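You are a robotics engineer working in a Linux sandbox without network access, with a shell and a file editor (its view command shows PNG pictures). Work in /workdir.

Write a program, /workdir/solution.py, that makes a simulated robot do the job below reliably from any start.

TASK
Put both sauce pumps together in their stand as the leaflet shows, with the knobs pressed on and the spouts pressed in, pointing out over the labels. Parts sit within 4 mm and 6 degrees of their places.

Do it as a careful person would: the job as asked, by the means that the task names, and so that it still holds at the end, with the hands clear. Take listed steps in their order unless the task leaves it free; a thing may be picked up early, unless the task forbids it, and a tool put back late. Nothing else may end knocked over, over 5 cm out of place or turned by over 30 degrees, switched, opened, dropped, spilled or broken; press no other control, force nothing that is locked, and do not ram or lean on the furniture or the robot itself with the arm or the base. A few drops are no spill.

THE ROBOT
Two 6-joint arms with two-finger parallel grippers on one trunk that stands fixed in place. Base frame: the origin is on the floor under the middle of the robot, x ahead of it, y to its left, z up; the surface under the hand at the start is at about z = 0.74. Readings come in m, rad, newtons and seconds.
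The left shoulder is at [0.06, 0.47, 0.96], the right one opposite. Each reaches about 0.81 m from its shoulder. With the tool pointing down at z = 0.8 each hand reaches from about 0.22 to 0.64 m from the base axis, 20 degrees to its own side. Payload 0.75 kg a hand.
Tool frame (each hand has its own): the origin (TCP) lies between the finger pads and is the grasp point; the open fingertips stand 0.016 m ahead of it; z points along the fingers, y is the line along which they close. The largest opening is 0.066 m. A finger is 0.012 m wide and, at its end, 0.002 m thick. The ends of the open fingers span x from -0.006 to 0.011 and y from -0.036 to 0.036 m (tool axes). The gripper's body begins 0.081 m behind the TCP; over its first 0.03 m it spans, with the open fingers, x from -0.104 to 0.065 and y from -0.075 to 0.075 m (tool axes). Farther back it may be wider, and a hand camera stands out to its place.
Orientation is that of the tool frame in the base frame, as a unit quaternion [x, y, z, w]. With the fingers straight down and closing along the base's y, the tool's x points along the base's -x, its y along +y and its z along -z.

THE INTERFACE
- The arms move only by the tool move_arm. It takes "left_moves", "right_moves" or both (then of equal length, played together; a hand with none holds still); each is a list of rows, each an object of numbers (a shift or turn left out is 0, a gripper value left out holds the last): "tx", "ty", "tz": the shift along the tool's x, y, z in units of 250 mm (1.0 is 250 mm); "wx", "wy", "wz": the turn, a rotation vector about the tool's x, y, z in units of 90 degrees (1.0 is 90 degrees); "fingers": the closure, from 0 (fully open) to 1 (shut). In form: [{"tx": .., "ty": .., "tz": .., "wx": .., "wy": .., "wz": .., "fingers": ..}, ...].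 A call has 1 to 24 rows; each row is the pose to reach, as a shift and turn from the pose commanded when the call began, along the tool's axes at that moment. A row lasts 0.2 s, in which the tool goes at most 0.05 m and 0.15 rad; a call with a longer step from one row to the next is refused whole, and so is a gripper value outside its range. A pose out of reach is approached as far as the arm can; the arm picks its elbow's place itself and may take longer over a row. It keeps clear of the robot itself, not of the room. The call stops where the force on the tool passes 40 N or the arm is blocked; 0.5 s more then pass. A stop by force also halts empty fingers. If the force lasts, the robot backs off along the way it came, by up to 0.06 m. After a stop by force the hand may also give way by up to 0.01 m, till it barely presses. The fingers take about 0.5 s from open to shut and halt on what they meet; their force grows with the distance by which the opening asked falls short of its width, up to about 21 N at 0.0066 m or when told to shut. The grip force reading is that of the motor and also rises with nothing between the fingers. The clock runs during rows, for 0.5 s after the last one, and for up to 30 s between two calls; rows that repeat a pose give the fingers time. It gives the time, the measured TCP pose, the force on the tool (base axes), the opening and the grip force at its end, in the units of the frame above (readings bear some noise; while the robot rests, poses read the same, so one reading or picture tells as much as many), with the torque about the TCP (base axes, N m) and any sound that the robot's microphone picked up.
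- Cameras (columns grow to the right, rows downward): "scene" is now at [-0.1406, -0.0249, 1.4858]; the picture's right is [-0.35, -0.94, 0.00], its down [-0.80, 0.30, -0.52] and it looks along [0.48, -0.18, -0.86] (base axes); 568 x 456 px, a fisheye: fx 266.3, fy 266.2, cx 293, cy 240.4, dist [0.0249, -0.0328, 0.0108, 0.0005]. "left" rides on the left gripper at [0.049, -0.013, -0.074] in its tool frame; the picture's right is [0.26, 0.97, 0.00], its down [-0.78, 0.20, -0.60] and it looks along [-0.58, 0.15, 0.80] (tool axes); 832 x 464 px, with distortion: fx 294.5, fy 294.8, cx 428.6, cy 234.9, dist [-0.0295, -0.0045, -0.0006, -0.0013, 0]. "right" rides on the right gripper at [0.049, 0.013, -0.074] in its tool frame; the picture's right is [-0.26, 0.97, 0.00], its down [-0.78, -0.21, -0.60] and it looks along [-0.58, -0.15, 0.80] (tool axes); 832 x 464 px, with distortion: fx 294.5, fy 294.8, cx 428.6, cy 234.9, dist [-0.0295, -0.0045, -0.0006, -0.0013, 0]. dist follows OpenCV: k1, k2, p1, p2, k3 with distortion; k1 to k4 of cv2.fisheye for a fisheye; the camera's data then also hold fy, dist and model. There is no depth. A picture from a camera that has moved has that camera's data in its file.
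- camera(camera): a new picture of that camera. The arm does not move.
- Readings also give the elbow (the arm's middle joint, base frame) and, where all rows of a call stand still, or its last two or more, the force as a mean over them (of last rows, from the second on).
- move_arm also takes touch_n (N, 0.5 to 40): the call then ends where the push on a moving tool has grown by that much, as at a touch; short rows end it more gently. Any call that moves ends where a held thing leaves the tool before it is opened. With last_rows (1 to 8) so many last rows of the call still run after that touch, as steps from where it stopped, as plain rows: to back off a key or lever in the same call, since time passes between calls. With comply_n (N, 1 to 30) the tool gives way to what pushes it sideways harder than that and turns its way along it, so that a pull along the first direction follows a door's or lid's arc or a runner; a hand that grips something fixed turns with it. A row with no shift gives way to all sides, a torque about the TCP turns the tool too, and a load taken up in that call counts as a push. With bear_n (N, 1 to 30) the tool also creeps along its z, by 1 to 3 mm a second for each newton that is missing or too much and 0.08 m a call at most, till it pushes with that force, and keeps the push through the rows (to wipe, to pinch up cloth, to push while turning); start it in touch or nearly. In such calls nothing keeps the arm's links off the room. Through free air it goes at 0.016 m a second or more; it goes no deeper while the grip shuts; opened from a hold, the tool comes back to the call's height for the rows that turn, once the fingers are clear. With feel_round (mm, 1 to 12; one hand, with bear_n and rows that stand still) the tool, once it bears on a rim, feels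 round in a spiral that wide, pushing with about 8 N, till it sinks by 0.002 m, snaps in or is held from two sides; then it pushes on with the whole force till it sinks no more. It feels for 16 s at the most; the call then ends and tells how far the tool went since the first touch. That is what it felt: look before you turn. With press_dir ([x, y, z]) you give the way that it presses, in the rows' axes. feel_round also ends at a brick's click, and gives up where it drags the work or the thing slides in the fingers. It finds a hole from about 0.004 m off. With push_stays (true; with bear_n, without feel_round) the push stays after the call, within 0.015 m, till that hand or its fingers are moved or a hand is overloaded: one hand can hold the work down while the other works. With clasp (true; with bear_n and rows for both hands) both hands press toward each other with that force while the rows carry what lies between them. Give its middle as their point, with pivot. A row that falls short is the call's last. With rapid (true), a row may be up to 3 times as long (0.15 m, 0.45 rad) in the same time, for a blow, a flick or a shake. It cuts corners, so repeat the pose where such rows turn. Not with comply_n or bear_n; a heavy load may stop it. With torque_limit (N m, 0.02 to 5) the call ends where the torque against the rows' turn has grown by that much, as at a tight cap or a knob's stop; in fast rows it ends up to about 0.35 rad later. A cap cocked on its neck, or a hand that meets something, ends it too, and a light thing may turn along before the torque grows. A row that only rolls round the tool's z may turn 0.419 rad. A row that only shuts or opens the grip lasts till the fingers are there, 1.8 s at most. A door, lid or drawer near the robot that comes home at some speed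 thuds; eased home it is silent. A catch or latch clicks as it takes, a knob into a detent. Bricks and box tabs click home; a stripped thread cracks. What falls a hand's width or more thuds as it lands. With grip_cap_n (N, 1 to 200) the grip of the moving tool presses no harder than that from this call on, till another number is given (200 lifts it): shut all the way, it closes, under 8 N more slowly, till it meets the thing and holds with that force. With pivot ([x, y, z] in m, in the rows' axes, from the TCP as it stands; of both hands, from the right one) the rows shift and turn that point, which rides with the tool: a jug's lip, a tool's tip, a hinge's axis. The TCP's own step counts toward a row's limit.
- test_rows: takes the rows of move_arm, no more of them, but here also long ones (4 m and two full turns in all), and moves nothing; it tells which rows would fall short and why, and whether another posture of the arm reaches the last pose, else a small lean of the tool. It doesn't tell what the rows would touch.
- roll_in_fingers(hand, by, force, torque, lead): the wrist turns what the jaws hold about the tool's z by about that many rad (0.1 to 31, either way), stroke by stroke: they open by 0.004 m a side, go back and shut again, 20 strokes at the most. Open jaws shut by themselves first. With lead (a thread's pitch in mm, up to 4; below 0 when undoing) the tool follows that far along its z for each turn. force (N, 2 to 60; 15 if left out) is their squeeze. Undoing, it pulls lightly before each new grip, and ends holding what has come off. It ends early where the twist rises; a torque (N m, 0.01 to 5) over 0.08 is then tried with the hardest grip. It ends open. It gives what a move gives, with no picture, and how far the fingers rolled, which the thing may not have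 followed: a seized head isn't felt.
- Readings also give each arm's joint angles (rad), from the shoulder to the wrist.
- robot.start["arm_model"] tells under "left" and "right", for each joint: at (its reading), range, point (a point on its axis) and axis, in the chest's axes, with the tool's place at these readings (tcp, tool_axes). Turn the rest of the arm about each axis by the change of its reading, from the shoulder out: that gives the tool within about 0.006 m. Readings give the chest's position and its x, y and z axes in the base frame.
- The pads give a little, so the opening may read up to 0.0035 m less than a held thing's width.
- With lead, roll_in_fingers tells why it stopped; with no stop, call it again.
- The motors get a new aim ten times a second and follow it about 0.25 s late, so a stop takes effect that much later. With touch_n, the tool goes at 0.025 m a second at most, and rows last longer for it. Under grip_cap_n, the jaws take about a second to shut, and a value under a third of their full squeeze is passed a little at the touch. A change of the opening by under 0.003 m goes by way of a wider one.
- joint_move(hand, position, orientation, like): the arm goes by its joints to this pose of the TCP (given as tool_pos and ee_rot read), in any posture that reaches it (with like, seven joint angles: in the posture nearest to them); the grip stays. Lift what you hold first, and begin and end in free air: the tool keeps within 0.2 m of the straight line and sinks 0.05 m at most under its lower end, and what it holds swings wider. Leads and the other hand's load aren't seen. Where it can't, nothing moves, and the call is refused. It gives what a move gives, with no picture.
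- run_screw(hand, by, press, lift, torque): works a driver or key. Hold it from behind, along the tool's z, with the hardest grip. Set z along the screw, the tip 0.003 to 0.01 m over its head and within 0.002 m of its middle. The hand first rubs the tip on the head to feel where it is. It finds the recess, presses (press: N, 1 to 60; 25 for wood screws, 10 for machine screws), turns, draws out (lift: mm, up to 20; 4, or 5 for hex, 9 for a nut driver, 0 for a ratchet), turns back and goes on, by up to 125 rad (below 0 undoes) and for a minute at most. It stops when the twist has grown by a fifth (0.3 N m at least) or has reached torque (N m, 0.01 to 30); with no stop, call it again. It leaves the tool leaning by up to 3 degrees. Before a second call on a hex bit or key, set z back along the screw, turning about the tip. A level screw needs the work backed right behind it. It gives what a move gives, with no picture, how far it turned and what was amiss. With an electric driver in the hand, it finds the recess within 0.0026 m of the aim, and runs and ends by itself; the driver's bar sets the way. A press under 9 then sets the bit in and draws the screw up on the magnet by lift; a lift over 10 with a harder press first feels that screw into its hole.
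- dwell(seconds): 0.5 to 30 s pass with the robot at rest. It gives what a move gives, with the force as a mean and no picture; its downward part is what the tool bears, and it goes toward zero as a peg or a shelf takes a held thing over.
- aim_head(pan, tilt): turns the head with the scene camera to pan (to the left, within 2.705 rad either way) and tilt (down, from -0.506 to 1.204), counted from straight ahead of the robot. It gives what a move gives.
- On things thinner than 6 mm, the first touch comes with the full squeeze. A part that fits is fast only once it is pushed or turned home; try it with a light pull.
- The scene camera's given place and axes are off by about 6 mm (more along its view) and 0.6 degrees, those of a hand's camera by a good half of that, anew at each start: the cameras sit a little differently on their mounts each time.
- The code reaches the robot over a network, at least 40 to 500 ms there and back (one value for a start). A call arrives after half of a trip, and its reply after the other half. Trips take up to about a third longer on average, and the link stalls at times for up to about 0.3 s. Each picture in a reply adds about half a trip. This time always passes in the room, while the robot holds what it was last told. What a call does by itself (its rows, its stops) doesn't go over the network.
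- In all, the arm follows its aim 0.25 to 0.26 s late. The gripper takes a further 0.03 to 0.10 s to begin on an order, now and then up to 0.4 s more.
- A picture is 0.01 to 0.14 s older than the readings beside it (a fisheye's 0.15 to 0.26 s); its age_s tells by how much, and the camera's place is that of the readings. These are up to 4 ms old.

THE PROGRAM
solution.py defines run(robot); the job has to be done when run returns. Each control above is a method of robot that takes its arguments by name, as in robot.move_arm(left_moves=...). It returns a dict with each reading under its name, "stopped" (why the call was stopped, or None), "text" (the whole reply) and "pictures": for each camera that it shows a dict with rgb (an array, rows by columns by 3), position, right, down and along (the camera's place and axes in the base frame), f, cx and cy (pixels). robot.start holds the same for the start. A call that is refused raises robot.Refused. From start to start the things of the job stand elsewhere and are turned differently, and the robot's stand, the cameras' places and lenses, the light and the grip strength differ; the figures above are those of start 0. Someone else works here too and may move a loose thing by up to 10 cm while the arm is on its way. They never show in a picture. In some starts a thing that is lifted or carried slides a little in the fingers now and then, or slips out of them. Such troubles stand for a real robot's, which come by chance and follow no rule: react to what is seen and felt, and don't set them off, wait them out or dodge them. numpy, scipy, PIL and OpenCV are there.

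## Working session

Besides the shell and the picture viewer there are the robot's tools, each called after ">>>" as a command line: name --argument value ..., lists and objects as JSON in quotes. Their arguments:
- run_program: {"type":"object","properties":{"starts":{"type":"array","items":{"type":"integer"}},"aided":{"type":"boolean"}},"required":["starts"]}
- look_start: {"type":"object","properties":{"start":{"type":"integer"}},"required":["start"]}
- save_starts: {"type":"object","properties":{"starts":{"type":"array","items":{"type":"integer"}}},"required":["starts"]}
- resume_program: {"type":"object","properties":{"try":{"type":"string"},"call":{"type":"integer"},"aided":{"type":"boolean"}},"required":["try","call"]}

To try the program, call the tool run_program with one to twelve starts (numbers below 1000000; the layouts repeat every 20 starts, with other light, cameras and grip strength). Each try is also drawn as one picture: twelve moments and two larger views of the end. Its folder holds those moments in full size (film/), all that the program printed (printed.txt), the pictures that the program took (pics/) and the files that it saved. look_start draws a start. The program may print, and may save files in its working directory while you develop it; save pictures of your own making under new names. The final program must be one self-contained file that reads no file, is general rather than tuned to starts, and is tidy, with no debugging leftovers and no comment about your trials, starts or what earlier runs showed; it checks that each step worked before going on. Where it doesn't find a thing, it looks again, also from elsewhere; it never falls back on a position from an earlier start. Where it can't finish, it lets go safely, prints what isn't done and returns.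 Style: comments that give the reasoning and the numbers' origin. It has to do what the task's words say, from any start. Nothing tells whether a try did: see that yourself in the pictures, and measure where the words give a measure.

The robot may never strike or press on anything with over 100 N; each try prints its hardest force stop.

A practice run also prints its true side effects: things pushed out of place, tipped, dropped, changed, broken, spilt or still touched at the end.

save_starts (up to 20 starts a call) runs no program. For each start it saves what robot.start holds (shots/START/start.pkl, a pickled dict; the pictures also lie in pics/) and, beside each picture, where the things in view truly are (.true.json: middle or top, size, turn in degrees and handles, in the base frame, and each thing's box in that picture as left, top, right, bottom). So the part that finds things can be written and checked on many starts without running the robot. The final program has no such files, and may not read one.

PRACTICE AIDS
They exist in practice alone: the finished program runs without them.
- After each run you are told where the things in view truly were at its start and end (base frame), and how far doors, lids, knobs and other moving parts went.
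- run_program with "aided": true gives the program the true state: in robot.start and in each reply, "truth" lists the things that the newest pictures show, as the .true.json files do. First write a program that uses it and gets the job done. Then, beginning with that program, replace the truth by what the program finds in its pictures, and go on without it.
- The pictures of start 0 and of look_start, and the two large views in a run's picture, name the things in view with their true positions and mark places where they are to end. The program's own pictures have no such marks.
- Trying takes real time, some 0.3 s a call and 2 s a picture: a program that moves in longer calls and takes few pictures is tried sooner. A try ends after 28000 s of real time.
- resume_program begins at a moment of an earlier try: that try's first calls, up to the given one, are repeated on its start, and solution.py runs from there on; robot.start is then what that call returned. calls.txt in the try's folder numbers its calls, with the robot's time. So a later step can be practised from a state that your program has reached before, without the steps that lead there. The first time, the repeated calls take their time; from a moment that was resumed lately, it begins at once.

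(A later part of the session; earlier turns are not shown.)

```bash
cd /workdir/dev; cat a_head.py b_mesh.py d_vis.py
```

```text
import cv2
import numpy as np
from scipy.spatial.transform import Rotation

MM = 0.001
DEG = np.pi / 180
UP = np.array([0.0, 0.0, 1.0])


# ---------------------------------------------------------------------------
# Poses: 4 x 4 matrices. A twist is a shift and a rotation vector, both along
# the axes of the outer frame, the turn being about the pose's own origin.
# ---------------------------------------------------------------------------

def turn(vector):
    return cv2.Rodrigues(np.asarray(vector, float))[0]


def pose(position=(0, 0, 0), axes=None, yaw=0.0):
    T = np.eye(4)
    T[:3, :3] = turn(UP * yaw) if axes is None else axes
    T[:3, 3] = position
    return T


def inv(T):
    return pose(-T[:3, :3].T @ T[:3, 3], T[:3, :3].T)


def apply(T, points):
    return np.asarray(points) @ T[:3, :3].T + T[:3, 3]


def nudged(T, twist):
    return pose(T[:3, 3] + twist[:3], turn(twist[3:]) @ T[:3, :3])


def shifted(T, shift):
    return pose(T[:3, 3] + shift, T[:3, :3])


def twist_between(A, B):
    return np.r_[B[:3, 3] - A[:3, 3], Rotation.from_matrix(B[:3, :3] @ A[:3, :3].T).as_rotvec()]


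def yaw_of(T):
    return np.arctan2(T[1, 0], T[0, 0])


def tilt_of(T):
    return np.arccos(np.clip(T[2, 2], -1, 1))


def wrap(angle):
    return (angle + np.pi) % (2 * np.pi) - np.pi


def unit(v):
    return v / np.maximum(np.linalg.norm(v, axis=-1, keepdims=True), 1e-15)


def norm(v):
    return float(np.linalg.norm(v))


# ---------------------------------------------------------------------------
# Shapes. Every thing is a set of skins, each stretched over a stack of rings.
# ---------------------------------------------------------------------------

GREY, BLUE, RED, YELLOW, STEEL, WHITE, BLACK = range(7)


class Mesh:
    """Four-sided faces and the edges between them, from (colour, rings in mm) pairs.

    Rings run anticlockwise and are stacked up the outside and down the inside."""

    def __init__(self, *skins):
        quads, normals, colours, ends, sides = [], [], [], [], []
        for colour, rings in skins:
            a = np.asarray(rings, float) * MM
            b = np.roll(a, -1, axis=1)
            q = np.stack([a[:-1], b[:-1], b[1:], a[1:]], axis=2)
            n = unit(np.cross(q[:, :, 2] - q[:, :, 0], q[:, :, 3] - q[:, :, 1]))
            quads.append(q.reshape(-1, 4, 3))
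            normals.append(n.reshape(-1, 3))
            colours.append(np.full(n.shape[0] * n.shape[1], colour))
            ends += [np.stack([a[:-1], a[1:]], 2), np.stack([a[1:-1], b[1:-1]], 2)]
            sides += [np.stack([n, np.roll(n, 1, axis=1)], 2), np.stack([n[:-1], n[1:]], 2)]
        self.quads, self.normals, self.colours = map(np.concatenate, (quads, normals, colours))
        self.ends = np.concatenate([e.reshape(-1, 2, 3) for e in ends])
        self.sides = np.concatenate([s.reshape(-1, 2, 3) for s in sides])
        self.crease = (self.sides[:, 0] * self.sides[:, 1]).sum(1) < np.cos(32 * DEG)
        corners = self.quads.reshape(-1, 3)
        self.middle = (corners.min(0) + corners.max(0)) / 2
        self.radius = np.linalg.norm(corners - self.middle, axis=1).max()


def lathe(profile, x=0.0, y=0.0, n=28):
    """Rings of a round thing from (radius, height) pairs."""
    a = np.arange(n) * 2 * np.pi / n
    return [np.c_[x + r * np.cos(a), y + r * np.sin(a), np.full(n, z)] for r, z in profile]


def slab(profile, x=0.0, y=0.0, n=1):
    """Rings of a rectangular thing from (half length, half width, corner radius, height)."""
    rings = []
    for hx, hy, r, z in profile:
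        rings.append([(x + sx * (hx - r) + r * np.cos(a), y + sy * (hy - r) + r * np.sin(a), z)
                      for k, (sx, sy) in enumerate([(1, 1), (-1, 1), (-1, -1), (1, -1)])
                      for a in (k + np.linspace(0, 1, n)) * np.pi / 2])
    return rings


def block(x0, x1, y0, y1, z0, z1):
    hx, hy = (x1 - x0) / 2, (y1 - y0) / 2
    return slab([(0, 0, 0, z0), (hx, hy, 0, z0), (hx, hy, 0, z1), (0, 0, 0, z1)], x0 + hx, y0 + hy)


def pipe(path, radius, n=12):
    """Rings of a pipe along a path of (x, z) points."""
    path = np.array([(x, 0.0, z) for x, z in path])
    ahead = unit(np.gradient(path, axis=0))
    a = np.arange(n)[:, None] * 2 * np.pi / n
    rings = [p + radius * (np.cos(a) * np.cross([0, 1, 0], t) + np.sin(a) * [0, 1, 0])
             for p, t in zip(path, ahead)]
    return [np.tile(path[0], (n, 1))] + rings + [np.tile(path[-1], (n, 1))]


# ---------------------------------------------------------------------------
# Vision: the edges that the shapes would show are matched to those of the
# pictures, and the poses of cameras and things are fitted to the matches.
# ---------------------------------------------------------------------------

class Thing:
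    """Something with a pose T; with a parent, `local` is its pose in the parent's frame."""

    def __init__(self, name, mesh=None, local=None, parent=None):
        self.name, self.mesh, self.parent = name, mesh, parent
        self.local = np.eye(4) if local is None else local

    @property
    def T(self):
        return self.local if self.parent is None else self.parent.T @ self.local

    @T.setter
    def T(self, T):
        self.local = T if self.parent is None else inv(self.parent.T) @ T

    @property
    def at(self):
        return self.T[:3, 3]

    def rest_on(self, parent):
        T = self.T
        self.parent = parent
        self.T = T

    def rides_on(self, other):
        return self is other or (self.parent is not None and self.parent.rides_on(other))


class View:
    """A picture, with the thing that stands for its camera."""

    def __init__(self, picture, camera):
        self.camera = camera
        self.focus = np.array([picture["f"], picture.get("fy", picture["f"])])
        self.centre = np.array([picture["cx"], picture["cy"]])
        self.dist = np.array(picture["dist"], float)
        self.fisheye = picture["model"] == "fisheye"
        self.rgb = picture["rgb"]
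        self.size = np.array(self.rgb.shape[1::-1])
        image = cv2.GaussianBlur(self.rgb.astype(np.float32), (0, 0), 0.7)
        # Most of the room is grey, so the median colour tells the camera's cast.
        cast = np.median(image[::4, ::4] / (image[::4, ::4].mean(2, keepdims=True) + 1), axis=(0, 1))
        image /= np.clip(cast / cast.mean(), 0.9, 1.1)
        self.image = image
        r, g, b = image.transpose(2, 0, 1)
        level = image.max(2) + 15
        # How blue, red and yellow each pixel is, about 1 on the plastic parts and 0 on grey.
        tints = [(b - r) / level / 0.5, (r - np.maximum(g, b)) / level / 0.55 - 2 * np.maximum(g - b, 0) / level,
                 (np.minimum(g, r) - b) / level / 0.5]
        self.tints = np.clip(np.dstack(tints), 0, 1)

    def pixels(self, p):
        """Pixels of points given in the camera's frame."""
        xy = p[..., :2] / np.maximum(p[..., 2:], 1e-4)
        r2 = (xy ** 2).sum(-1, keepdims=True)
        k = self.dist
        if self.fisheye:
            r = np.sqrt(r2) + 1e-9
            t = np.arctan(r)
            xy = xy * t * (1 + t ** 2 * (k[0] + t ** 2 * (k[1] + t ** 2 * (k[2] + t ** 2 * k[3])))) / r
        else:
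            r2 = np.minimum(r2, 4.0)  # the polynomial folds back far outside the picture
            mixed = 2 * (xy * k[[3, 2]]).sum(-1, keepdims=True)
            xy = xy * (1 + r2 * (k[0] + r2 * (k[1] + r2 * k[4])) + mixed) + r2 * k[[3, 2]]
        return xy * self.focus + self.centre

    def project(self, points):
        return self.pixels(apply(inv(self.camera.T), points))

    def inside(self, uv, margin=3):
        return ((uv > margin) & (uv < self.size - 1 - margin)).all(-1)


def sample(image, uv):
    uv = uv.astype(np.float32)
    return cv2.remap(image, uv[..., 0], uv[..., 1], cv2.INTER_LINEAR, borderMode=cv2.BORDER_REPLICATE)


def cast(view, things, rays):
    """Distance, colour, normal and thing number of what unit rays from the camera meet first."""
    depth, colour = np.full(len(rays), 9.0), np.full(len(rays), GREY)
    normal, owner = np.zeros((len(rays), 3)), np.full(len(rays), -1)
    for number, thing in enumerate(things):
        mesh, T = thing.mesh, inv(thing.T) @ view.camera.T
        eye, d = T[:3, 3], rays @ T[:3, :3].T
        to_middle = mesh.middle - eye
        along = np.maximum(d @ to_middle, 0)
        near = np.flatnonzero(to_middle @ to_middle - along ** 2 < mesh.radius ** 2)
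        offset = ((mesh.quads[:, 0] - eye) * mesh.normals).sum(1)
        front = np.flatnonzero(offset < -1e-9)
        if not len(near) or not len(front):
            continue
        q = mesh.quads[front] - eye
        fences = np.cross(q, np.roll(q, -1, axis=1)).astype(np.float32)
        within = np.ones((len(near), len(front)), bool)
        for k in range(4):
            within &= d[near].astype(np.float32) @ fences[:, k].T <= 1e-11
        ray, face = np.nonzero(within)
        ray, face = near[ray], front[face]
        reach = offset[face] / np.minimum((d[ray] * mesh.normals[face]).sum(1), -1e-9)
        order = np.argsort(-reach)
        order = order[reach[order] < depth[ray[order]]]
        ray, face = ray[order], face[order]
        depth[ray], colour[ray], owner[ray] = reach[order], mesh.colours[face], number
        normal[ray] = mesh.normals[face] @ T[:3, :3]
    return depth, colour, normal, owner


class Edges:
    """Points on the edges that a thing would show in a view, and the colours on either side."""

    def __init__(self, view, thing, things, spacing=3.0, most=500):
        self.view, self.thing = view, thing
        mesh, T = thing.mesh, inv(view.camera.T) @ thing.T
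        facing = (mesh.sides * (inv(T)[:3, 3] - mesh.ends[:, :1])).sum(2) > 0
        outline = facing[:, 0] != facing[:, 1]
        shown = np.flatnonzero(outline | (mesh.crease & facing.all(1)))
        ends = apply(T, mesh.ends[shown])
        length = np.linalg.norm(unit(ends[:, 0]) - unit(ends[:, 1]), axis=1) * view.focus[0]
        total = np.cumsum(length)
        marks = np.arange(0.5, total[-1], max(spacing, total[-1] / most / 2))
        k = np.searchsorted(total, marks)
        share = (1 - (total[k] - marks) / length[k])[:, None]
        p = ends[k, 0] * (1 - share) + ends[k, 1] * share
        keep = (p[:, 2] > 0.4 * np.linalg.norm(p, axis=1)) & view.inside(view.pixels(p))
        p, k, share = p[keep], k[keep], share[keep]
        ray = unit(p)
        across = unit(np.cross(ray, ends[k, 1] - ends[k, 0])) / view.focus[0]
        offsets = (0, -0.4, 0.4, -2.0, 2.0)
        hits = cast(view, things, unit(np.concatenate([ray + o * across for o in offsets])))
        depth, colour, normal, owner = (h.reshape(len(offsets), len(p), *h.shape[1:]) for h in hits)
        distance = np.linalg.norm(p, axis=1)
        # An edge counts if nothing hides it, no finger is beside it, and its two sides differ.
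        differ = ((colour[3] != colour[4]) | ((normal[1] * normal[2]).sum(1) < 0.9)
                  | (np.abs(depth[1] - depth[2]) > 4 * MM))
        keep = ((depth[0] > distance - 0.8 * MM) & differ & (colour[1] == colour[3]) & (colour[2] == colour[4])
                & (owner[1:3] == things.index(thing)).any(0))
        if mesh.colours[0] != BLACK:
            keep &= (colour != BLACK).all(0)
        self.edge, self.share = shown[k[keep]], share[keep]
        self.points = apply(inv(T), p[keep])
        self.uv = view.pixels(p[keep])
        self.normal = unit(view.pixels(ray[keep] + across[keep]) - self.uv)
        self.colours = colour[3:, keep]
        # Expected change of the three tints across the edge.
        self.change = np.eye(7)[self.colours[1]][:, 1:4] - np.eye(7)[self.colours[0]][:, 1:4]
        self.weight = np.where(self.colours[0] != self.colours[1], 1.0, 0.35)

    def match(self, reach, count=5):
        """Find the likeliest edges of the picture within `reach` pixels along each normal."""
        steps = np.arange(-reach - 2.5, reach + 3, 0.5)
        uv = self.uv[:, None] + steps[:, None] * self.normal[:, None]
        along = self.normal[:, None, ::-1] * [1.2, -1.2]
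        lines = [sample(self.view.image, uv + k * along) for k in (-1, 0, 1)]
        line = sum(lines) / 3
        slope = np.linalg.norm(line[:, 6:-4] - line[:, 4:-6], axis=2)
        slant = np.linalg.norm(lines[2] - lines[0], axis=2)[:, 5:-5] / 2.4
        contrast = np.maximum(slope - 1.5 * slant - 1.0, 0) / (line[:, 5:-5].max(2) + 30)
        tints = sample(self.view.tints, uv)
        change = tints[:, 10:] - tints[:, :-10]
        tinted = self.change.any(1)[:, None]
        agreed = (change * self.change[:, None]).sum(2) / np.maximum(np.abs(self.change).sum(1), 1)[:, None]
        fitting = np.where(tinted, np.clip(agreed * 2.2, 0, 1), np.clip(1.2 - 1.5 * np.abs(change).max(2), 0.1, 1))
        score = (contrast / (contrast + 0.04) * fitting * self.view.inside(uv[:, 5:-5], 1))[:, 1:-1]
        before, peak, after = slope[:, :-2], slope[:, 1:-1], slope[:, 2:]
        score *= (peak > before) & (peak >= after)
        offset = steps[6:-6] + 0.25 * (after - before) / np.maximum(2 * peak - before - after, 1e-6)
        best = np.argsort(-score, axis=1)[:, :count]
        self.offsets, self.scores = np.take_along_axis(offset, best, 1), np.take_along_axis(score, best, 1)

    def moved(self, points=None):
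        """How far the points now lie along their normals from where they were sampled."""
        points = apply(self.thing.T, self.points) if points is None else points
        return ((self.view.project(points) - self.uv) * self.normal).sum(-1)

    def pull(self, blur):
        """Offset to the matched edge and its weight, shared softly among the candidates."""
        gaps = self.offsets - self.moved()[:, None]
        shares = self.scores * np.exp(-0.5 * (gaps / blur) ** 2)
        total = shares.sum(1)
        return (shares * gaps).sum(1) / (total + 1e-9), self.weight * total / (total + 0.25)

    def slopes(self):
        """Points in the base frame, and how their offsets change as they shift."""
        points = apply(self.thing.T, self.points)
        now = self.moved(points)
        return points, np.stack([self.moved(points + 1e-5 * e) - now for e in np.eye(3)], 1) / 1e-5

    def support(self):
        """Weight of the points that lie on an edge of the picture, and of all points."""
        gaps = self.offsets - self.moved()[:, None]
        found = (np.minimum(self.scores / 0.35, 1) * np.exp(-0.5 * (gaps / 0.9) ** 4)).max(1)
        return np.array([found @ self.weight, self.weight.sum()])


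def spread(xy, z, tilt, yaw):
    """Standard deviations of a pose, from millimetres and degrees."""
    return np.array([xy * MM, xy * MM, z * MM, tilt * DEG, tilt * DEG, yaw * DEG])


def find_edges(views, targets, things, reach, **options):
    found = [Edges(view, thing, things, **options) for view in views for thing in targets]
    found = [edges for edges in found if len(edges.points)]
    for edges in found:
        edges.match(reach)
    return found


def fit(views, targets, things, free, reaches=(8, 3), expected=None):
    """Fit the poses in `free` (thing: spread) so that the targets' edges meet the pictures'.

    Each pose is held toward its expected one (by default the one it has) by its spread.
    Returns the matches and the standard deviations that are left."""
    expected = {thing: thing.local for thing in free} | (expected or {})
    stiffness = 1 / np.concatenate(list(free.values())) ** 2
    for reach in reaches:
        found = find_edges(views, targets, things, reach, spacing=3.0 if reach < 5 else 5.0)
        for blur in np.geomspace(reach * 0.6, max(0.7, reach * 0.18), 7):
            H = np.diag(stiffness)
            g = stiffness * np.concatenate([
                twist_between(t.T, expected[t] if t.parent is None else t.parent.T @ expected[t]) for t in free])
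            for edges in found:
                gap, weight = edges.pull(blur)
                points, slopes = edges.slopes()
                J = np.concatenate([(edges.thing.rides_on(t) - edges.view.camera.rides_on(t))
                                    * np.c_[slopes, np.cross(points - t.at, slopes)] for t in free], axis=1)
                # Neighbouring points err together, so each counts as less sure than its blur.
                weighted = J.T * weight / (2 * blur) ** 2
                H += weighted @ J
                g += weighted @ gap
            step = np.linalg.solve(H, g).reshape(-1, 6)
            for thing, twist in sorted(zip(free, step), key=lambda pair: -sum(map(pair[0].rides_on, free))):
                thing.T = nudged(thing.T, twist)
    return found, dict(zip(free, np.sqrt(np.diag(np.linalg.inv(H))).reshape(-1, 6)))


def support(found, *things):
    """Share of the things' expected edges that the pictures show, and their weight."""
    seen, total = sum((e.support() for e in found if not things or e.thing in things), np.zeros(2))
    return seen / max(total, 1e-9), total


def search(view, targets, things, mover, poses, width=3.0):
    """Scores of many poses of `mover` (a thing or the camera) by the colours beside the edges."""
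    found = [Edges(view, thing, things, spacing=4.0, most=120) for thing in targets]
    points = np.concatenate([apply(e.thing.T, e.points) for e in found])
    normal, change = np.concatenate([e.normal for e in found]), np.concatenate([e.change for e in found])
    tinted = change.any(1)
    if tinted.sum() < 8:
        return np.zeros(len(poses))
    points, normal, change = points[tinted], normal[tinted], change[tinted]
    moves = np.asarray(poses) @ inv(mover.T)
    if view.camera.rides_on(mover):
        moves = np.linalg.inv(moves)
    moves = inv(view.camera.T) @ moves
    uv = view.pixels(points @ moves[:, :3, :3].transpose(0, 2, 1) + moves[:, None, :3, 3])
    tints = cv2.GaussianBlur(view.tints, (0, 0), width / 2)
    seen = sample(tints, uv + width * normal) - sample(tints, uv - width * normal)
    return ((seen * change).sum(2) * view.inside(uv, 0)).sum(1) / np.abs(change).sum()
```

```bash
cd /workdir/dev; cat base.py geo.py dbg.py
```

```text
import numpy as np, cv2, pickle, json, time
from scipy.spatial.transform import Rotation as Rot
np.set_printoptions(precision=4, suppress=True, linewidth=200)
DOWN = np.diag([-1., 1., -1.])
def Rz(d): return Rot.from_euler('z', d, degrees=True).as_matrix()
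def Ry(d): return Rot.from_euler('y', d, degrees=True).as_matrix()
def Rx(d): return Rot.from_euler('x', d, degrees=True).as_matrix()
LOG = []
def keep(tag, r):
    LOG.append((tag, r))
def flush():
    pickle.dump(LOG, open('log.pkl', 'wb'))
SH = {'left': np.array([0.06, 0.47, 0.96]), 'right': np.array([0.06, -0.47, 0.96])}
def tool_R(az, lean, roll=0):
    return Rz(az) @ Ry(-lean) @ DOWN @ Rz(roll)
def azim(h, p):
    return np.degrees(np.arctan2(p[1]-SH[h][1], p[0]-SH[h][0]))
def ik(h, p, R):
    w = np.asarray(p) - 0.2*R[:, 2] - SH[h]
    r = np.hypot(w[0], w[1]); d = np.hypot(r, w[2])
    L1, L2 = 0.3059, 0.3
    c = (d*d - L1*L1 - L2*L2)/(2*L1*L2)
    if c > 1: return None
    e = np.arccos(c)
    a1 = np.arctan2(r, w[2]) - np.arctan2(L2*np.sin(e), L1+L2*np.cos(e))
    q1 = np.arctan2(w[1], w[0]); q2 = a1-0.1974; q4 = e+0.1974
    F = Rot.from_euler('ZY', [q1, q2+q4]).as_matrix()
    M = F.T @ R
    q6 = np.arccos(np.clip(M[2,2],-1,1)); q5 = np.arctan2(M[1,2], M[0,2]); q7 = np.arctan2(M[2,1], -M[2,0])
    return np.array([q1, q2, q4, q5, q6, q7]), d
def fk(model, q):
    R = np.eye(3); t = np.zeros(3)
    for i in range(7):
        ax = np.array(model['axis'][i], float)
        if not ax.any(): continue
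        Ri = Rot.from_rotvec(ax/np.linalg.norm(ax)*(q[i]-model['at'][i])).as_matrix(); pt = np.array(model['point'][i])
        t = t + R @ (pt - Ri @ pt); R = R @ Ri
    return R @ np.array(model['tcp']) + t + [0, 0, 0.96], R @ np.array(model['tool_axes']).T
class Arm:
    def __init__(s, robot, h):
        s.robot, s.h = robot, h
        s.r = robot.start
        s.cp, s.cR = s.p, s.R
        s.fing = 0.
    @property
    def p(s): return np.array(s.r[s.h+'_tool_pos'])
    @property
    def R(s): return Rot.from_quat(s.r[s.h+'_ee_rot']).as_matrix()
    @property
    def q(s): return np.array(s.r[s.h+'_joint angles'])
    @property
    def F(s): return np.array(s.r[s.h+'_ft_force'])
    def jm(s, p, R, **k):
        s.r = s.robot.joint_move(hand=s.h, position=list(map(float,p)), orientation=Rot.from_matrix(R).as_quat().tolist(), **k)
        s.cp, s.cR = np.array(p, float), R
        s.log('jm')
    def log(s, tag):
        r = {k:v for k,v in s.r.items() if k!='pictures'}
        keep(tag, dict(r, hand=s.h, cp=s.cp, cR=s.cR))
    def mv(s, p, R=None, step=0.02, fing=None, hold=0, **k):
        R = s.cR if R is None else R
        d = s.cR.T @ (np.array(p)-s.cp); w = Rot.from_matrix(s.cR.T @ R).as_rotvec()
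        n = int(max(1, np.ceil(np.linalg.norm(d)/step), np.ceil(np.linalg.norm(w)/0.12)))
        if fing is not None: s.fing = fing
        rows = [dict(zip(['tx','ty','tz','wx','wy','wz','fingers'], map(float, [*(d*i/n/0.25), *(w*i/n/(np.pi/2)), s.fing]))) for i in list(range(1,n+1))+[n]*hold]
        s.r = s.robot.move_arm(**{s.h+'_moves': rows}, **k)
        s.cp, s.cR = np.array(p, float), R
        s.log('mv')
        return s.r
    def cam(s, c=None):
        r = s.robot.camera(camera=c or s.h); keep('cam', r); return r
import pickle, time, sys, json
for f in ['a_head','b_mesh','d_vis','dbg']: exec(open(f'/workdir/dev/{f}.py').read())
np.set_printoptions(precision=3, suppress=True, linewidth=200)
P0=dict(tx=155,ty=115,tr=15,th=12,tw=4,tz=8,tdx=0,tdy=0,
 jx=45,jy=28,jr=3,jh=95,jw=2.5,jc=0.8,sR=20,sr=15.7,sh=25,sc=3,
 br=15,bh=88,bi=12.5,bm=14,bc=2,bf=2,
 pr=11,ph=10,pd=6,ps=71,pt=4.3,pH=81,prR=14,prh=8,
 lx=46.5,ly=29.5,l0=10,l1=13,lpx=42,lpy=25,lR=11.5,lr=6.5,lH=25,lsx=-28,lsR=9,lsr=5.7,lsH=24,
 kR=16,k0=11,k1=22,kT=13.5,kH=25,kr=8,
 ball=8,ballz=18,teeR=7,teeH=13,
 ux=21,uR=7.5,u0=12,u1=24,ur=4.5,uz=44,ue=-13,uex=-22,uez=35,uhR=8,uhH=12,upx=0,upH=40,
 Sx=62,Sy=100,Sh=45,SH=50,wx=46,wy=29,wc=45,wf=4,wo=4,Lz0=10,Lz1=36,Ly0=8,Ly1=88,
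 gR=11,gH=36)
def shapes(P):
    g=type('g',(),P); M={}
    M['tray']=Mesh((BLUE,slab([(0,0,0,-4),(g.tx-1,g.ty-1,g.tr,-4),(g.tx,g.ty,g.tr,g.tz-1.5),(g.tx-1,g.ty-1,g.tr-1,g.tz),(g.tx-g.tw+1,g.ty-g.tw+1,g.tr-3,g.tz),(g.tx-g.tw,g.ty-g.tw,g.tr-4,g.tz-1.5),(g.tx-g.tw-1,g.ty-g.tw-1,g.tr-5,0),(0,0,0,0)],g.tdx,g.tdy,n=6)))
    for nm,c in (('red',RED),('yellow',YELLOW)):
        M[nm+' jar']=Mesh((c,slab([(0,0,0,0),(g.jx,g.jy,g.jr,0),(g.jx,g.jy,g.jr,g.jh-g.jc),(g.jx-g.jc,g.jy-g.jc,g.jr-g.jc,g.jh),(g.jx-g.jw,g.jy-g.jw,1,g.jh),(g.jx-g.jw,g.jy-g.jw,1,3),(0,0,0,3)],n=4)),
            (c,lathe([(g.sR,3),(g.sR,g.sh),(g.sR-0.8,g.sh),(g.sr,g.sh-g.sc),(g.sr,4),(0,4)])))
        M[nm+' piston']=Mesh((c,lathe([(0,0),(g.pr,0),(g.pr,g.ph),(g.pd,g.ph),(g.pd,g.ps-1),(g.pt,g.ps),(g.pt,g.pH-1.3),(g.pt-1.3,g.pH),(0,g.pH)])))
        M[nm+' knob']=Mesh((c,lathe([(0,0),(g.kr,0),(g.kr,g.k0),(g.kR,g.k0),(g.kR,g.k1),(g.kT,g.kH),(0,g.kH)])))
    M['ring']=Mesh((BLUE,lathe([(g.prR,-1),(g.prR,g.prh),(g.pr+0.7,g.prh),(g.pr+0.7,0)])))
    M['pump barrel']=Mesh((STEEL,lathe([(0,0),(g.br-g.bf,0),(g.br,g.bf),(g.br,g.bh),(g.bm,g.bh),(g.bi,g.bh-g.bc),(g.bi,10),(0,10)])))
    M['pump lid']=Mesh((STEEL,slab([(0,0,0,0),(g.lpx,g.lpy,0,0),(g.lpx,g.lpy,0,g.l0),(g.lx,g.ly,0,g.l0),(g.lx,g.ly,0,g.l1),(0,0,0,g.l1)])),
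        (STEEL,lathe([(g.lR,g.l1-1),(g.lR,g.l1+.01),(g.lR,g.lH),(g.lr,g.lH),(g.lr,g.l1)])),(STEEL,lathe([(g.lsR,g.l1-1),(g.lsR,g.lsH),(g.lsr,g.lsH),(g.lsr,g.l1)],g.lsx)))
    M['valve ball']=Mesh((WHITE,lathe([(g.ball*np.sin(a),g.ballz-g.ball*np.cos(a)) for a in np.linspace(0,np.pi,15)])))
    M['tee']=Mesh((BLUE,lathe([(0,0),(g.teeR,0),(g.teeR,g.teeH),(0,g.teeH)])))
    M['pump spout']=Mesh((STEEL,lathe([(0,g.u0),(g.uR,g.u0),(g.uR,g.u1),(g.ur,g.u1+2),(0,g.u1+2)],g.ux)),
        (STEEL,pipe([(g.ux,g.u1),(g.ux,g.uz-9),(g.ux-.6,g.uz-5.5),(g.ux-2.6,g.uz-2.6),(g.ux-5.5,g.uz-.6),(g.ux-9,g.uz),(g.ue+4,g.uz),(g.ue,g.uz-.5),(g.ue-4,g.uz-2.6),(g.uex,g.uez)],g.ur)))
    M['holder']=Mesh((BLUE,lathe([(0,0),(g.uhR,0),(g.uhR,g.uhH),(0,g.uhH)],g.ux)),(BLUE,lathe([(0,0),(3.5,0),(3.5,g.upH),(0,g.upH)],g.upx)))
    sk=[(STEEL,slab([(g.Sx,g.Sy,0,-1),(g.Sx,g.Sy,0,0),(g.Sx,g.Sy,0,g.Sh)])[1:])]
    sk=[(STEEL,block(-g.Sx,-g.wx,-g.Sy,g.Sy,0,g.Sh)),(STEEL,block(g.wx,g.Sx,-g.Sy,g.Sy,0,g.Sh)),(STEEL,block(-g.wx,g.wx,-g.Sy,-g.wc-g.wy,0,g.SH)),(STEEL,block(-g.wx,g.wx,g.wc+g.wy,g.Sy,0,g.SH)),(STEEL,block(-g.wx,g.wx,-g.wc+g.wy,g.wc-g.wy,0,g.SH)),(STEEL,block(-g.wx,g.wx,-g.Sy+1,g.Sy-1,0,g.wf)),
        (RED,block(-g.Sx-.2,-g.Sx+1,g.Ly0,g.Ly1,g.Lz0,g.Lz1)),(YELLOW,block(-g.Sx-.2,-g.Sx+1,-g.Ly1,-g.Ly0,g.Lz0,g.Lz1))]
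    M['pump stand']=Mesh(*sk)
    M['pump spring']=Mesh((BLACK,lathe([(0,0),(g.gR,0),(g.gR,g.gH),(0,g.gH)])))
    return M
def finger(sign,grow=1.0):
    st=[(-85,-24,24,42),(-50,-24,24,30),(-30,-17,17,17),(16+grow,-6,6,2)]
    rings=[[(0,0,-85)]*4]+[[(x1+grow,t+grow,z),(x0-grow,t+grow,z),(x0-grow,-grow*.5,z),(x1+grow,-grow*.5,z)] for z,x0,x1,t in st]+[[(0,1,16+grow)]*4]
    r=np.array(rings,float)
    if sign<0: r=r*[1,-1,1]; r=r[:,::-1]
    return Mesh((BLACK,r))
def load(run):
    L=pickle.load(open(f'/workdir/runs/{run}/log.pkl','rb')); out=[]; rr=L[0][1]
    for tag,r in L:
        if tag!='cam': rr=r
        elif True:
            for h,p in r['pictures'].items():
                if h!='scene': out.append((h,p,rr,r.get('truth')))
    return L[0][1],out
def scene(M):
    th=[]
    for s,y0 in ((-1,-0.325),(1,0.225)):
        tr=Thing('tray',M['tray'],pose((0.575,y0,0.744))); th.append(tr)
        own,oth=('yellow','red') if s<0 else ('red','yellow')
        for n,x,y in [(own+' jar',.085,.075),('pump barrel',.11,0),(oth+' piston',.1,-.075),('ring',.1,-.075),('pump lid',-.06,.075),(oth+' knob',-.1,-.007),('valve ball',-.11,-.075),('tee',-.11,-.075),('pump spout',.004,-.007),('holder',.004,-.007),('pump spring',-.035,-.075)]:
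            th.append(Thing(n,M[n],pose((x,y*s,0)),tr))
    th.append(Thing('pump stand',M['pump stand'],pose((0.525,-0.061,0.74),yaw=-16*DEG)))
    return th
def hand(h,p,rr):
    Tt=pose(rr[h+'_tool_pos'],Rotation.from_quat(rr[h+'_ee_rot']).as_matrix())
    tool=Thing('tool',None,Tt); cam=Thing('cam',None,inv(Tt)@cam_pose(p),tool)
    fs=[Thing('finger',finger(s),pose((0,s*rr[h+'_finger_gap']/2,0)),tool) for s in(1,-1)]
    return tool,View(p,cam),fs
def coarse(view,tool,targets,things,amp=6,n=13):
    cam=view.camera; T=cam.T; best=None
    hy=[nudged(T,np.r_[0,0,0,T[:3,:3]@[a,b,c]*DEG]) for a in np.linspace(-amp,amp,n) for b in np.linspace(-amp,amp,n) for c in(-2,0,2)]
    s=search(view,targets,things,cam,hy,width=4)
    tool.T=hy[np.argmax(s)]@inv(cam.local); return s.max()
def bundle(items, th, P, names, free, reach, blurs, skip=(), psd=2.0, verbose=True):
    """items: (tool, view, fingers, pre) ; names: shape parameters to fit"""
    M=shapes(P)
    for t in th: t.mesh=M[t.name]
    found=[]
    for it in items:
        sc=[t for t in th if t not in it.get('hide',())]
        found+=find_edges([it['v']],[t for t in sc if t.name not in skip],sc+it['fs'],reach)
    found=[e for e in found if len(e.points)]
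    D={}
    for n in names:
        Q=dict(P); Q[n]+=0.05; M2=shapes(Q)
        D[n]={k:(M2[k].ends-M[k].ends)/0.05 for k in M if np.abs(M2[k].ends-M[k].ends).max()>1e-9}
    ents=list(free); N=6*len(ents)+len(names); idx={t:6*i for i,t in enumerate(ents)}
    dp=np.zeros(len(names)); exp={t:t.T for t in ents}
    for e in found:
        e.dP=np.zeros((len(names),len(e.points),3)); e.p0=e.points.copy()
        for j,n in enumerate(names):
            d=D[n].get(e.thing.name)
            if d is not None: e.dP[j]=d[e.edge,0]*(1-e.share)+d[e.edge,1]*e.share
    for blur in blurs:
        st=np.r_[1/np.concatenate([free[t] for t in ents])**2,np.full(len(names),1/psd**2)]
        H=np.diag(st); g=st*np.r_[np.concatenate([twist_between(t.T,exp[t]) for t in ents]),-dp]
        for e in found:
            gap,w=e.pull(blur); pts,sl=e.slopes(); cols=[];Js=[]
            for t in ents:
                k=e.thing.rides_on(t)-e.view.camera.rides_on(t)
                if k: cols+=list(range(idx[t],idx[t]+6)); Js.append(k*np.c_[sl,np.cross(pts-t.at,sl)])
            cols+=list(range(6*len(ents),N)); Js.append(((e.dP@e.thing.T[:3,:3].T)*sl).sum(2).T)
            J=np.concatenate(Js,1); W=J.T*w/(2*blur)**2
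            H[np.ix_(cols,cols)]+=W@J; g[cols]+=W@gap
        s=np.linalg.solve(H,g)
        for t in ents: t.T=nudged(t.T,s[idx[t]:idx[t]+6])
        dp+=s[6*len(ents):]
        for e in found: e.points=e.p0+np.tensordot(dp,e.dP,1)
    sd=np.sqrt(np.diag(np.linalg.inv(H)))[6*len(ents):]
    for n,d in zip(names,dp): P[n]=float(P[n]+d)
    if verbose: print(' '.join(f'{n}={P[n]:.2f}({s:.2f})' for n,s in zip(names,sd)),'| support %.3f'%support(found)[0])
    return found
def finger(sign,grow=1.0):
    st=[(-85,-27,27,42),(-50,-27,27,32),(-30,-19,19,18),(16+grow,-6,6,2)]
    rings=[[(0,0,-85)]*4]+[[(x1+grow,t+grow,z),(x0-grow,t+grow,z),(x0-grow,-grow*.5,z),(x1+grow,-grow*.5,z)] for z,x0,x1,t in st]+[[(0,1,16+grow)]*4]
    r=np.array(rings,float)
    if sign<0: r=r*[1,-1,1]; r=r[:,::-1]
    return Mesh((BLACK,r))
def setup(state):
    P,Ts,S2=pickle.load(open(state,'rb')); P=P0|P
    M=shapes(P); th=scene(M)
    stand2=Thing('pump stand',M['pump stand'],S2); stand1=th[-1]; th.append(stand2)
    st,V=load('006_start0'); items=[]
    for i,(h,p,rr,tru) in enumerate(V):
        if i in(18,25,26): continue
        tool,v,fs=hand(h,p,rr); it=dict(i=i,h=h,tool=tool,v=v,fs=fs,hide=[stand1 if i>=18 else stand2],T0=tool.T,rr=rr); items.append(it)
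        tool.T=Ts[len(items)-1]
    return P,th,items,stand2
def show(items,th,ids,scale=1,cols=2,crops=None,name='m1.png'):
    ims=[]
        it=[x for x in items if x['i']==i][0]; sc=[t for t in th if t not in it['hide']]
        if crops: x,y,h=crops[k]; ims.append(overlay(it['v'],find_edges([it['v']],sc,sc+it['fs'],3),scale/h/2,crop=(x-h,y-h,x+h,y+h)))
        else: ims.append(overlay(it['v'],find_edges([it['v']],sc,sc+it['fs'],3),scale))
    montage(ims,cols,'/workdir/'+name)

def overlay(view, found, scale=2, upright=True, crop=None):
    im = cv2.resize(np.ascontiguousarray(view.rgb[..., ::-1]), None, fx=scale, fy=scale, interpolation=cv2.INTER_CUBIC)
    for e in found:
        if e.view is not view: continue
        uv = view.project(apply(e.thing.T, e.points))
        if hasattr(e, 'offsets'):
            gaps = e.offsets - e.moved()[:, None]
            ok = (np.minimum(e.scores / 0.35, 1) * np.exp(-0.5 * (gaps / 0.9) ** 4)).max(1) > 0.5
        else: ok = np.ones(len(uv), bool)
        for p, o in zip(uv, ok):
            c = np.round((p + 0.5) * scale - 0.5).astype(int)
            cv2.circle(im, tuple(map(int, c)), 1, (0, 255, 0) if o else (255, 0, 255), -1)
    if upright and not view.fisheye: im = im[::-1, ::-1].copy()
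    if crop is not None:
        x0, y0, x1, y1 = (int(v * scale) for v in crop); im = im[max(y0,0):y1, max(x0,0):x1]
    return im


def montage(ims, cols, name):
    h = max(i.shape[0] for i in ims); w = max(i.shape[1] for i in ims)
    ims = [cv2.copyMakeBorder(i, 0, h - i.shape[0], 0, w - i.shape[1], 0) for i in ims]
    while len(ims) % cols: ims.append(np.zeros_like(ims[0]))
    cv2.imwrite(name, np.vstack([np.hstack(ims[i:i + cols]) for i in range(0, len(ims), cols)]))


def cam_pose(p):
    U, _, Vt = np.linalg.svd(np.array([p['right'], p['down'], p['along']]).T)
    return pose(p['position'], U @ Vt)
```

View /workdir/start0/pics/000_scene.png

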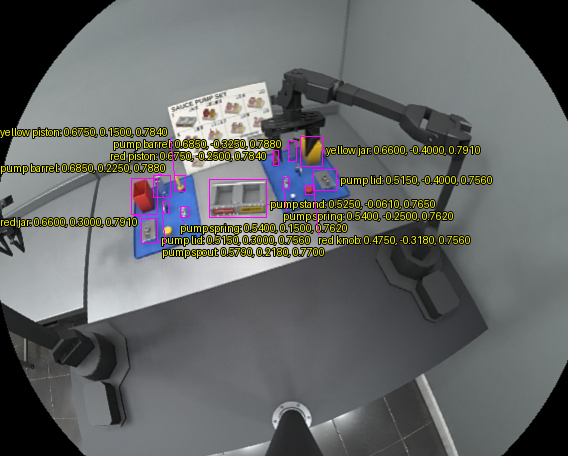

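View /workdir/m2.png

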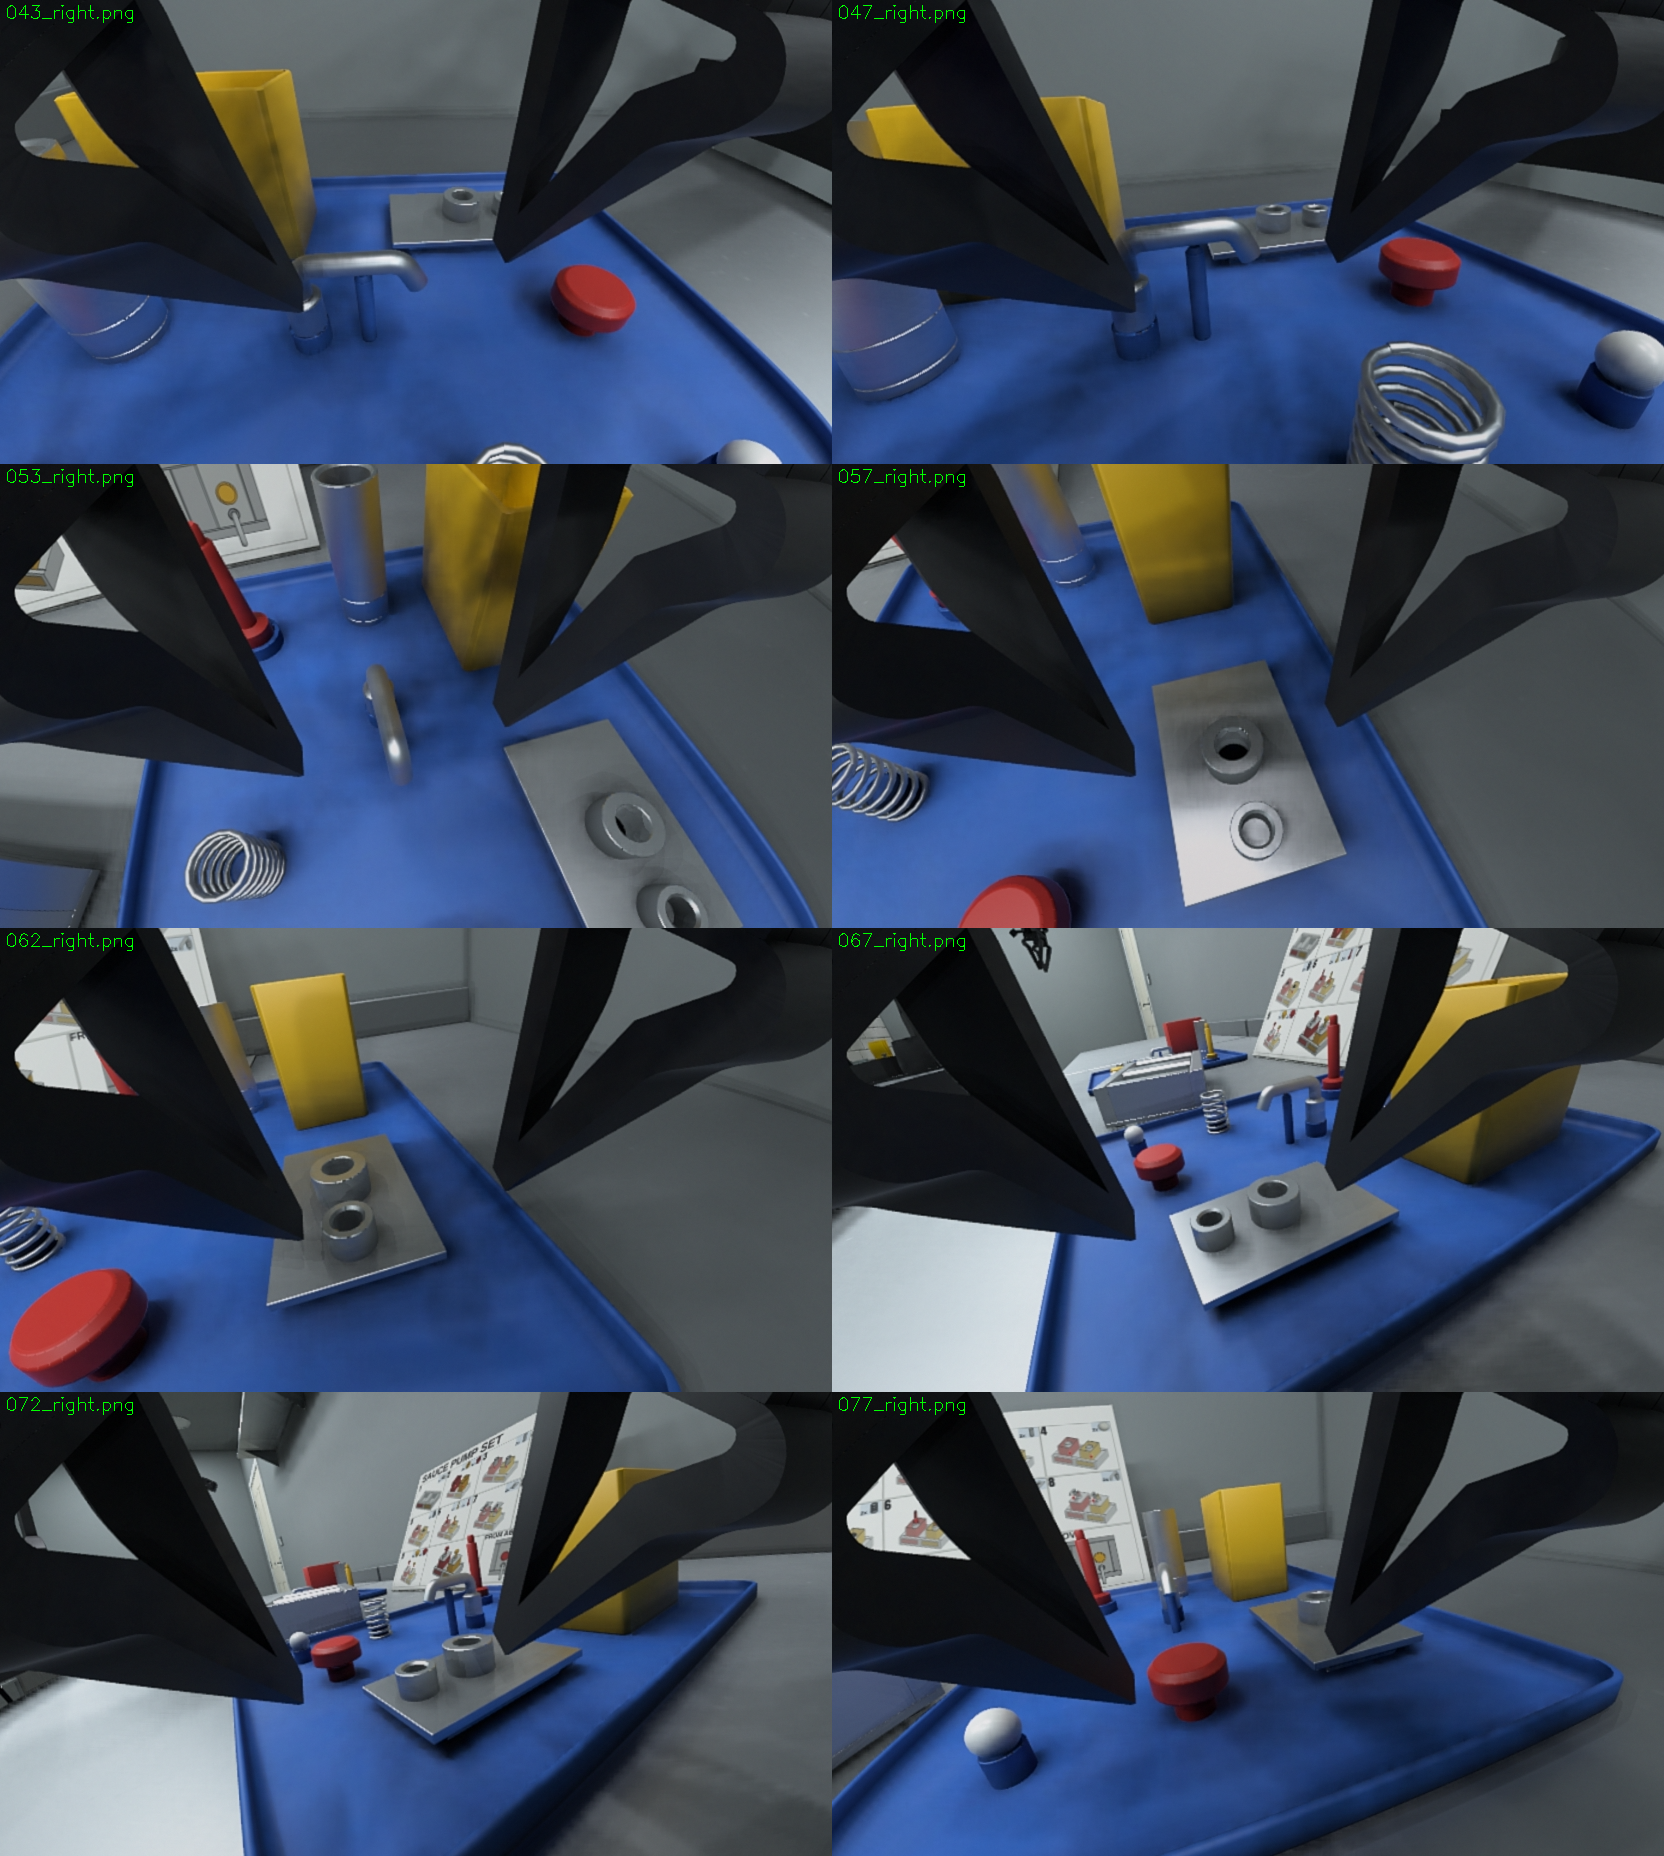

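```bash
cd /workdir; cat dev/e3.py; ls runs/004_start0/pics runs/006_start0/pics; cat shots/0/pics/000_scene.true.json | head -c 5000
```

```text
def run(robot):
    keep('start', robot.start)
    t0=time.time()
    A = {h: Arm(robot,h) for h in ('left','right')}
    def shot(h, p, az, lean, up=0.92):
        a=A[h]; R=tool_R(az,lean)
        if ik(h,p,R) is None: print('out',p); return
        if a.cp[2]<up and up: a.mv([a.cp[0],a.cp[1],up],step=0.04)
        try:
            if up: a.mv([p[0],p[1],max(up,p[2])],R,step=0.045)
            a.mv(p,R,step=0.03,hold=2)
        except robot.Refused as e: print(e); return
        a.cam()
    A['right'].jm([0.45,-0.25,0.95],tool_R(0,0))
    # jar inside, barrel inside
    shot('right',[0.62,-0.39,0.88],0,0)
    shot('right',[0.665,-0.39,0.885],0,5)
    shot('right',[0.665,-0.40,0.885],-10,12)
    shot('right',[0.68,-0.325,0.875],10,18)
    shot('right',[0.675,-0.325,0.86],0,35)
    shot('right',[0.665,-0.25,0.85],15,25)
    shot('right',[0.66,-0.25,0.83],25,40)
    shot('right',[0.63,-0.22,0.81],-25,40)
    # spout
    shot('right',[0.58,-0.30,0.815],-80,20)
    shot('right',[0.585,-0.29,0.80],-90,35)
    shot('right',[0.58,-0.318,0.82],0,0)
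    # lid
    shot('right',[0.53,-0.40,0.80],0,0)
    shot('right',[0.49,-0.41,0.79],0,25)
    shot('right',[0.50,-0.43,0.80],80,25)
    shot('right',[0.47,-0.43,0.785],70,40)
    # knob, ball, spring
    shot('right',[0.45,-0.318,0.785],0,35)
    shot('right',[0.45,-0.25,0.79],0,25)
    shot('right',[0.525,-0.25,0.80],20,25)
    # stand
    shot('right',[0.50,-0.11,0.85],20,0)
    shot('right',[0.53,-0.10,0.85],30,15)
    shot('right',[0.50,-0.15,0.84],74,20)
    shot('right',[0.47,-0.09,0.83],-16,15)
    shot('right',[0.46,-0.15,0.81],40,35)
    shot('right',[0.42,-0.15,0.93],30,0)
    shot('right',[0.48,-0.30,0.98],0,0)
    A['right'].mv(A['right'].cp,fing=0.5,hold=3);A['right'].cam()
    A['right'].mv(A['right'].cp,fing=1,hold=3);A['right'].cam()
    A['left'].jm([0.45,0.25,0.95],tool_R(0,0))
    shot('left',[0.48,0.23,0.98],0,0)
    shot('left',[0.52,0.22,0.86],-20,10)
    shot('left',[0.64,0.28,0.88],-10,10)
    shot('left',[0.66,0.2,0.87],-25,30)
    shot('left',[0.45,0.05,0.9],-40,10)
    shot('left',[0.52,0.0,0.85],-40,30)
    shot('left',[0.48,0.05,0.83],-100,25)
    print(time.time()-t0)
    flush()
runs/004_start0/pics:
000_left.json
000_left.png
000_right.json
000_right.png
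000_scene.json
000_scene.png
002_right.json
002_right.png
004_right.json
004_right.png
006_right.json
006_right.png
009_right.json
009_right.png
011_right.json
011_right.png
014_right.json
014_right.png
016_right.json
016_right.png
018_right.json
018_right.png
020_right.json
020_right.png
023_right.json
023_right.png
025_right.json
025_right.png
027_right.json
027_right.png
030_right.json
030_right.png
032_right.json
032_right.png
034_right.json
034_right.png
037_left.json
037_left.png
039_left.json
039_left.png
041_left.json
041_left.png

runs/006_start0/pics:
000_left.json
000_left.png
000_right.json
000_right.png
000_scene.json
000_scene.png
004_right.json
004_right.png
009_right.json
009_right.png
014_right.json
014_right.png
018_right.json
018_right.png
023_right.json
023_right.png
028_right.json
028_right.png
033_right.json
033_right.png
038_right.json
038_right.png
043_right.json
043_right.png
047_right.json
047_right.png
053_right.json
053_right.png
057_right.json
057_right.png
062_right.json
062_right.png
067_right.json
067_right.png
072_right.json
072_right.png
077_right.json
077_right.png
082_right.json
082_right.png
087_right.json
087_right.png
092_right.json
092_right.png
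097_right.json
097_right.png
101_right.json
101_right.png
106_right.json
106_right.png
111_right.json
111_right.png
116_right.json
116_right.png
119_right.json
119_right.png
121_right.json
121_right.png
124_right.json
124_right.png
128_left.json
128_left.png
132_left.json
132_left.png
136_left.json
136_left.png
141_left.json
141_left.png
145_left.json
145_left.png
150_left.json
150_left.png
154_left.json
154_left.png
{"time_s": 0.0, "things": [{"name": "pump stand", "centre": [0.525, -0.061, 0.765], "size": [0.2, 0.124, 0.05], "yaw": -106.0, "tilt": 0, "foot_top_z": [0.74, 0.79], "box": [209, 179, 266, 217]}, {"name": "red jar", "centre": [0.66, 0.3, 0.791], "size": [0.056, 0.09, 0.095], "yaw": -90.0, "tilt": 0, "foot_top_z": [0.744, 0.839], "box": [131, 178, 157, 214]}, {"name": "pump barrel", "centre": [0.685, 0.225, 0.788], "size": [0.032, 0.03, 0.088], "yaw": -90.0, "tilt": 0, "foot_top_z": [0.744, 0.832], "box": [153, 175, 170, 197]}, {"name": "valve ball", "centre": [0.465, 0.15, 0.762], "size": [0.016, 0.016, 0.016], "yaw": -90.0, "tilt": 0, "foot_top_z": [0.754, 0.77]}, {"name": "pump spring", "centre": [0.54, 0.15, 0.762], "size": [0.023, 0.022, 0.036], "yaw": -90.0, "tilt": 0, "foot_top_z": [0.744, 0.78], "box": [180, 206, 188, 217]}, {"name": "red piston", "centre": [0.675, -0.25, 0.784], "size": [0.024, 0.024, 0.081], "yaw": -90.0, "tilt": 0, "foot_top_z": [0.744, 0.825], "box": [273, 150, 278, 165]}, {"name": "pump lid", "centre": [0.515, 0.3, 0.756], "size": [0.059, 0.093, 0.025], "yaw": -90.0, "tilt": 0, "foot_top_z": [0.744, 0.769], "box": [141, 218, 157, 243]}, {"name": "yellow jar", "centre": [0.66, -0.4, 0.791], "size": [0.056, 0.09, 0.095], "yaw": -90.0, "tilt": 0, "foot_top_z": [0.744, 0.839], "box": [300, 136, 322, 166]}, {"name": "pump barrel", "centre":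 [0.685, -0.325, 0.788], "size": [0.032, 0.03, 0.088], "yaw": -90.0, "tilt": 0, "foot_top_z": [0.744, 0.832], "box": [288, 140, 296, 161]}, {"name": "valve ball", "centre": [0.465, -0.25, 0.762], "size": [0.016, 0.016, 0.016], "yaw": -90.0, "tilt": 0, "foot_top_z": [0.754, 0.77]}, {"name": "pump spring", "centre": [0.54, -0.25, 0.762], "size": [0.023, 0.022, 0.036], "yaw": -90.0, "tilt": 0, "foot_top_z": [0.744, 0.78], "box": [283, 177, 289, 188]}, {"name": "yellow piston", "centre": [0.675, 0.15, 0.784], "size": [0.024, 0.024, 0.081], "yaw": -90.0, "tilt": 0, "foot_top_z": [0.744, 0.825], "box": [174, 175, 185, 191]}, {"name": "pump lid", "centre": [0.515, -0.4, 0.756], "size": [0.059, 0.093, 0.025], "yaw": -90.0, "tilt": 0, "foot_top_z": [0.744, 0.769], "box": [313, 169, 336, 190]}, {"name": "pump spout", "centre": [0.579, 0.218, 0.77], "size": [0.015, 0.057, 0.048], "yaw": -90.0, "tilt": 1, "foot_top_z": [0.746, 0.795], "box": [162, 201, 168, 213]}, {"name": "red knob", "centre": [0.475, -0.318, 0.756], "size": [0.032, 0.032, 0.025], "yaw": -90.0, "tilt": 0, "foot_top_z": [0.744, 0.769], "box": [305, 185, 314, 194]}, {"name": "pump spout", "centre": [0.579, -0.318, 0.77], "size": [0.015, 0.057, 0.048], "yaw": -90.0, "tilt": 1, "foot_top_z": [0.746, 0.795]}]}
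```

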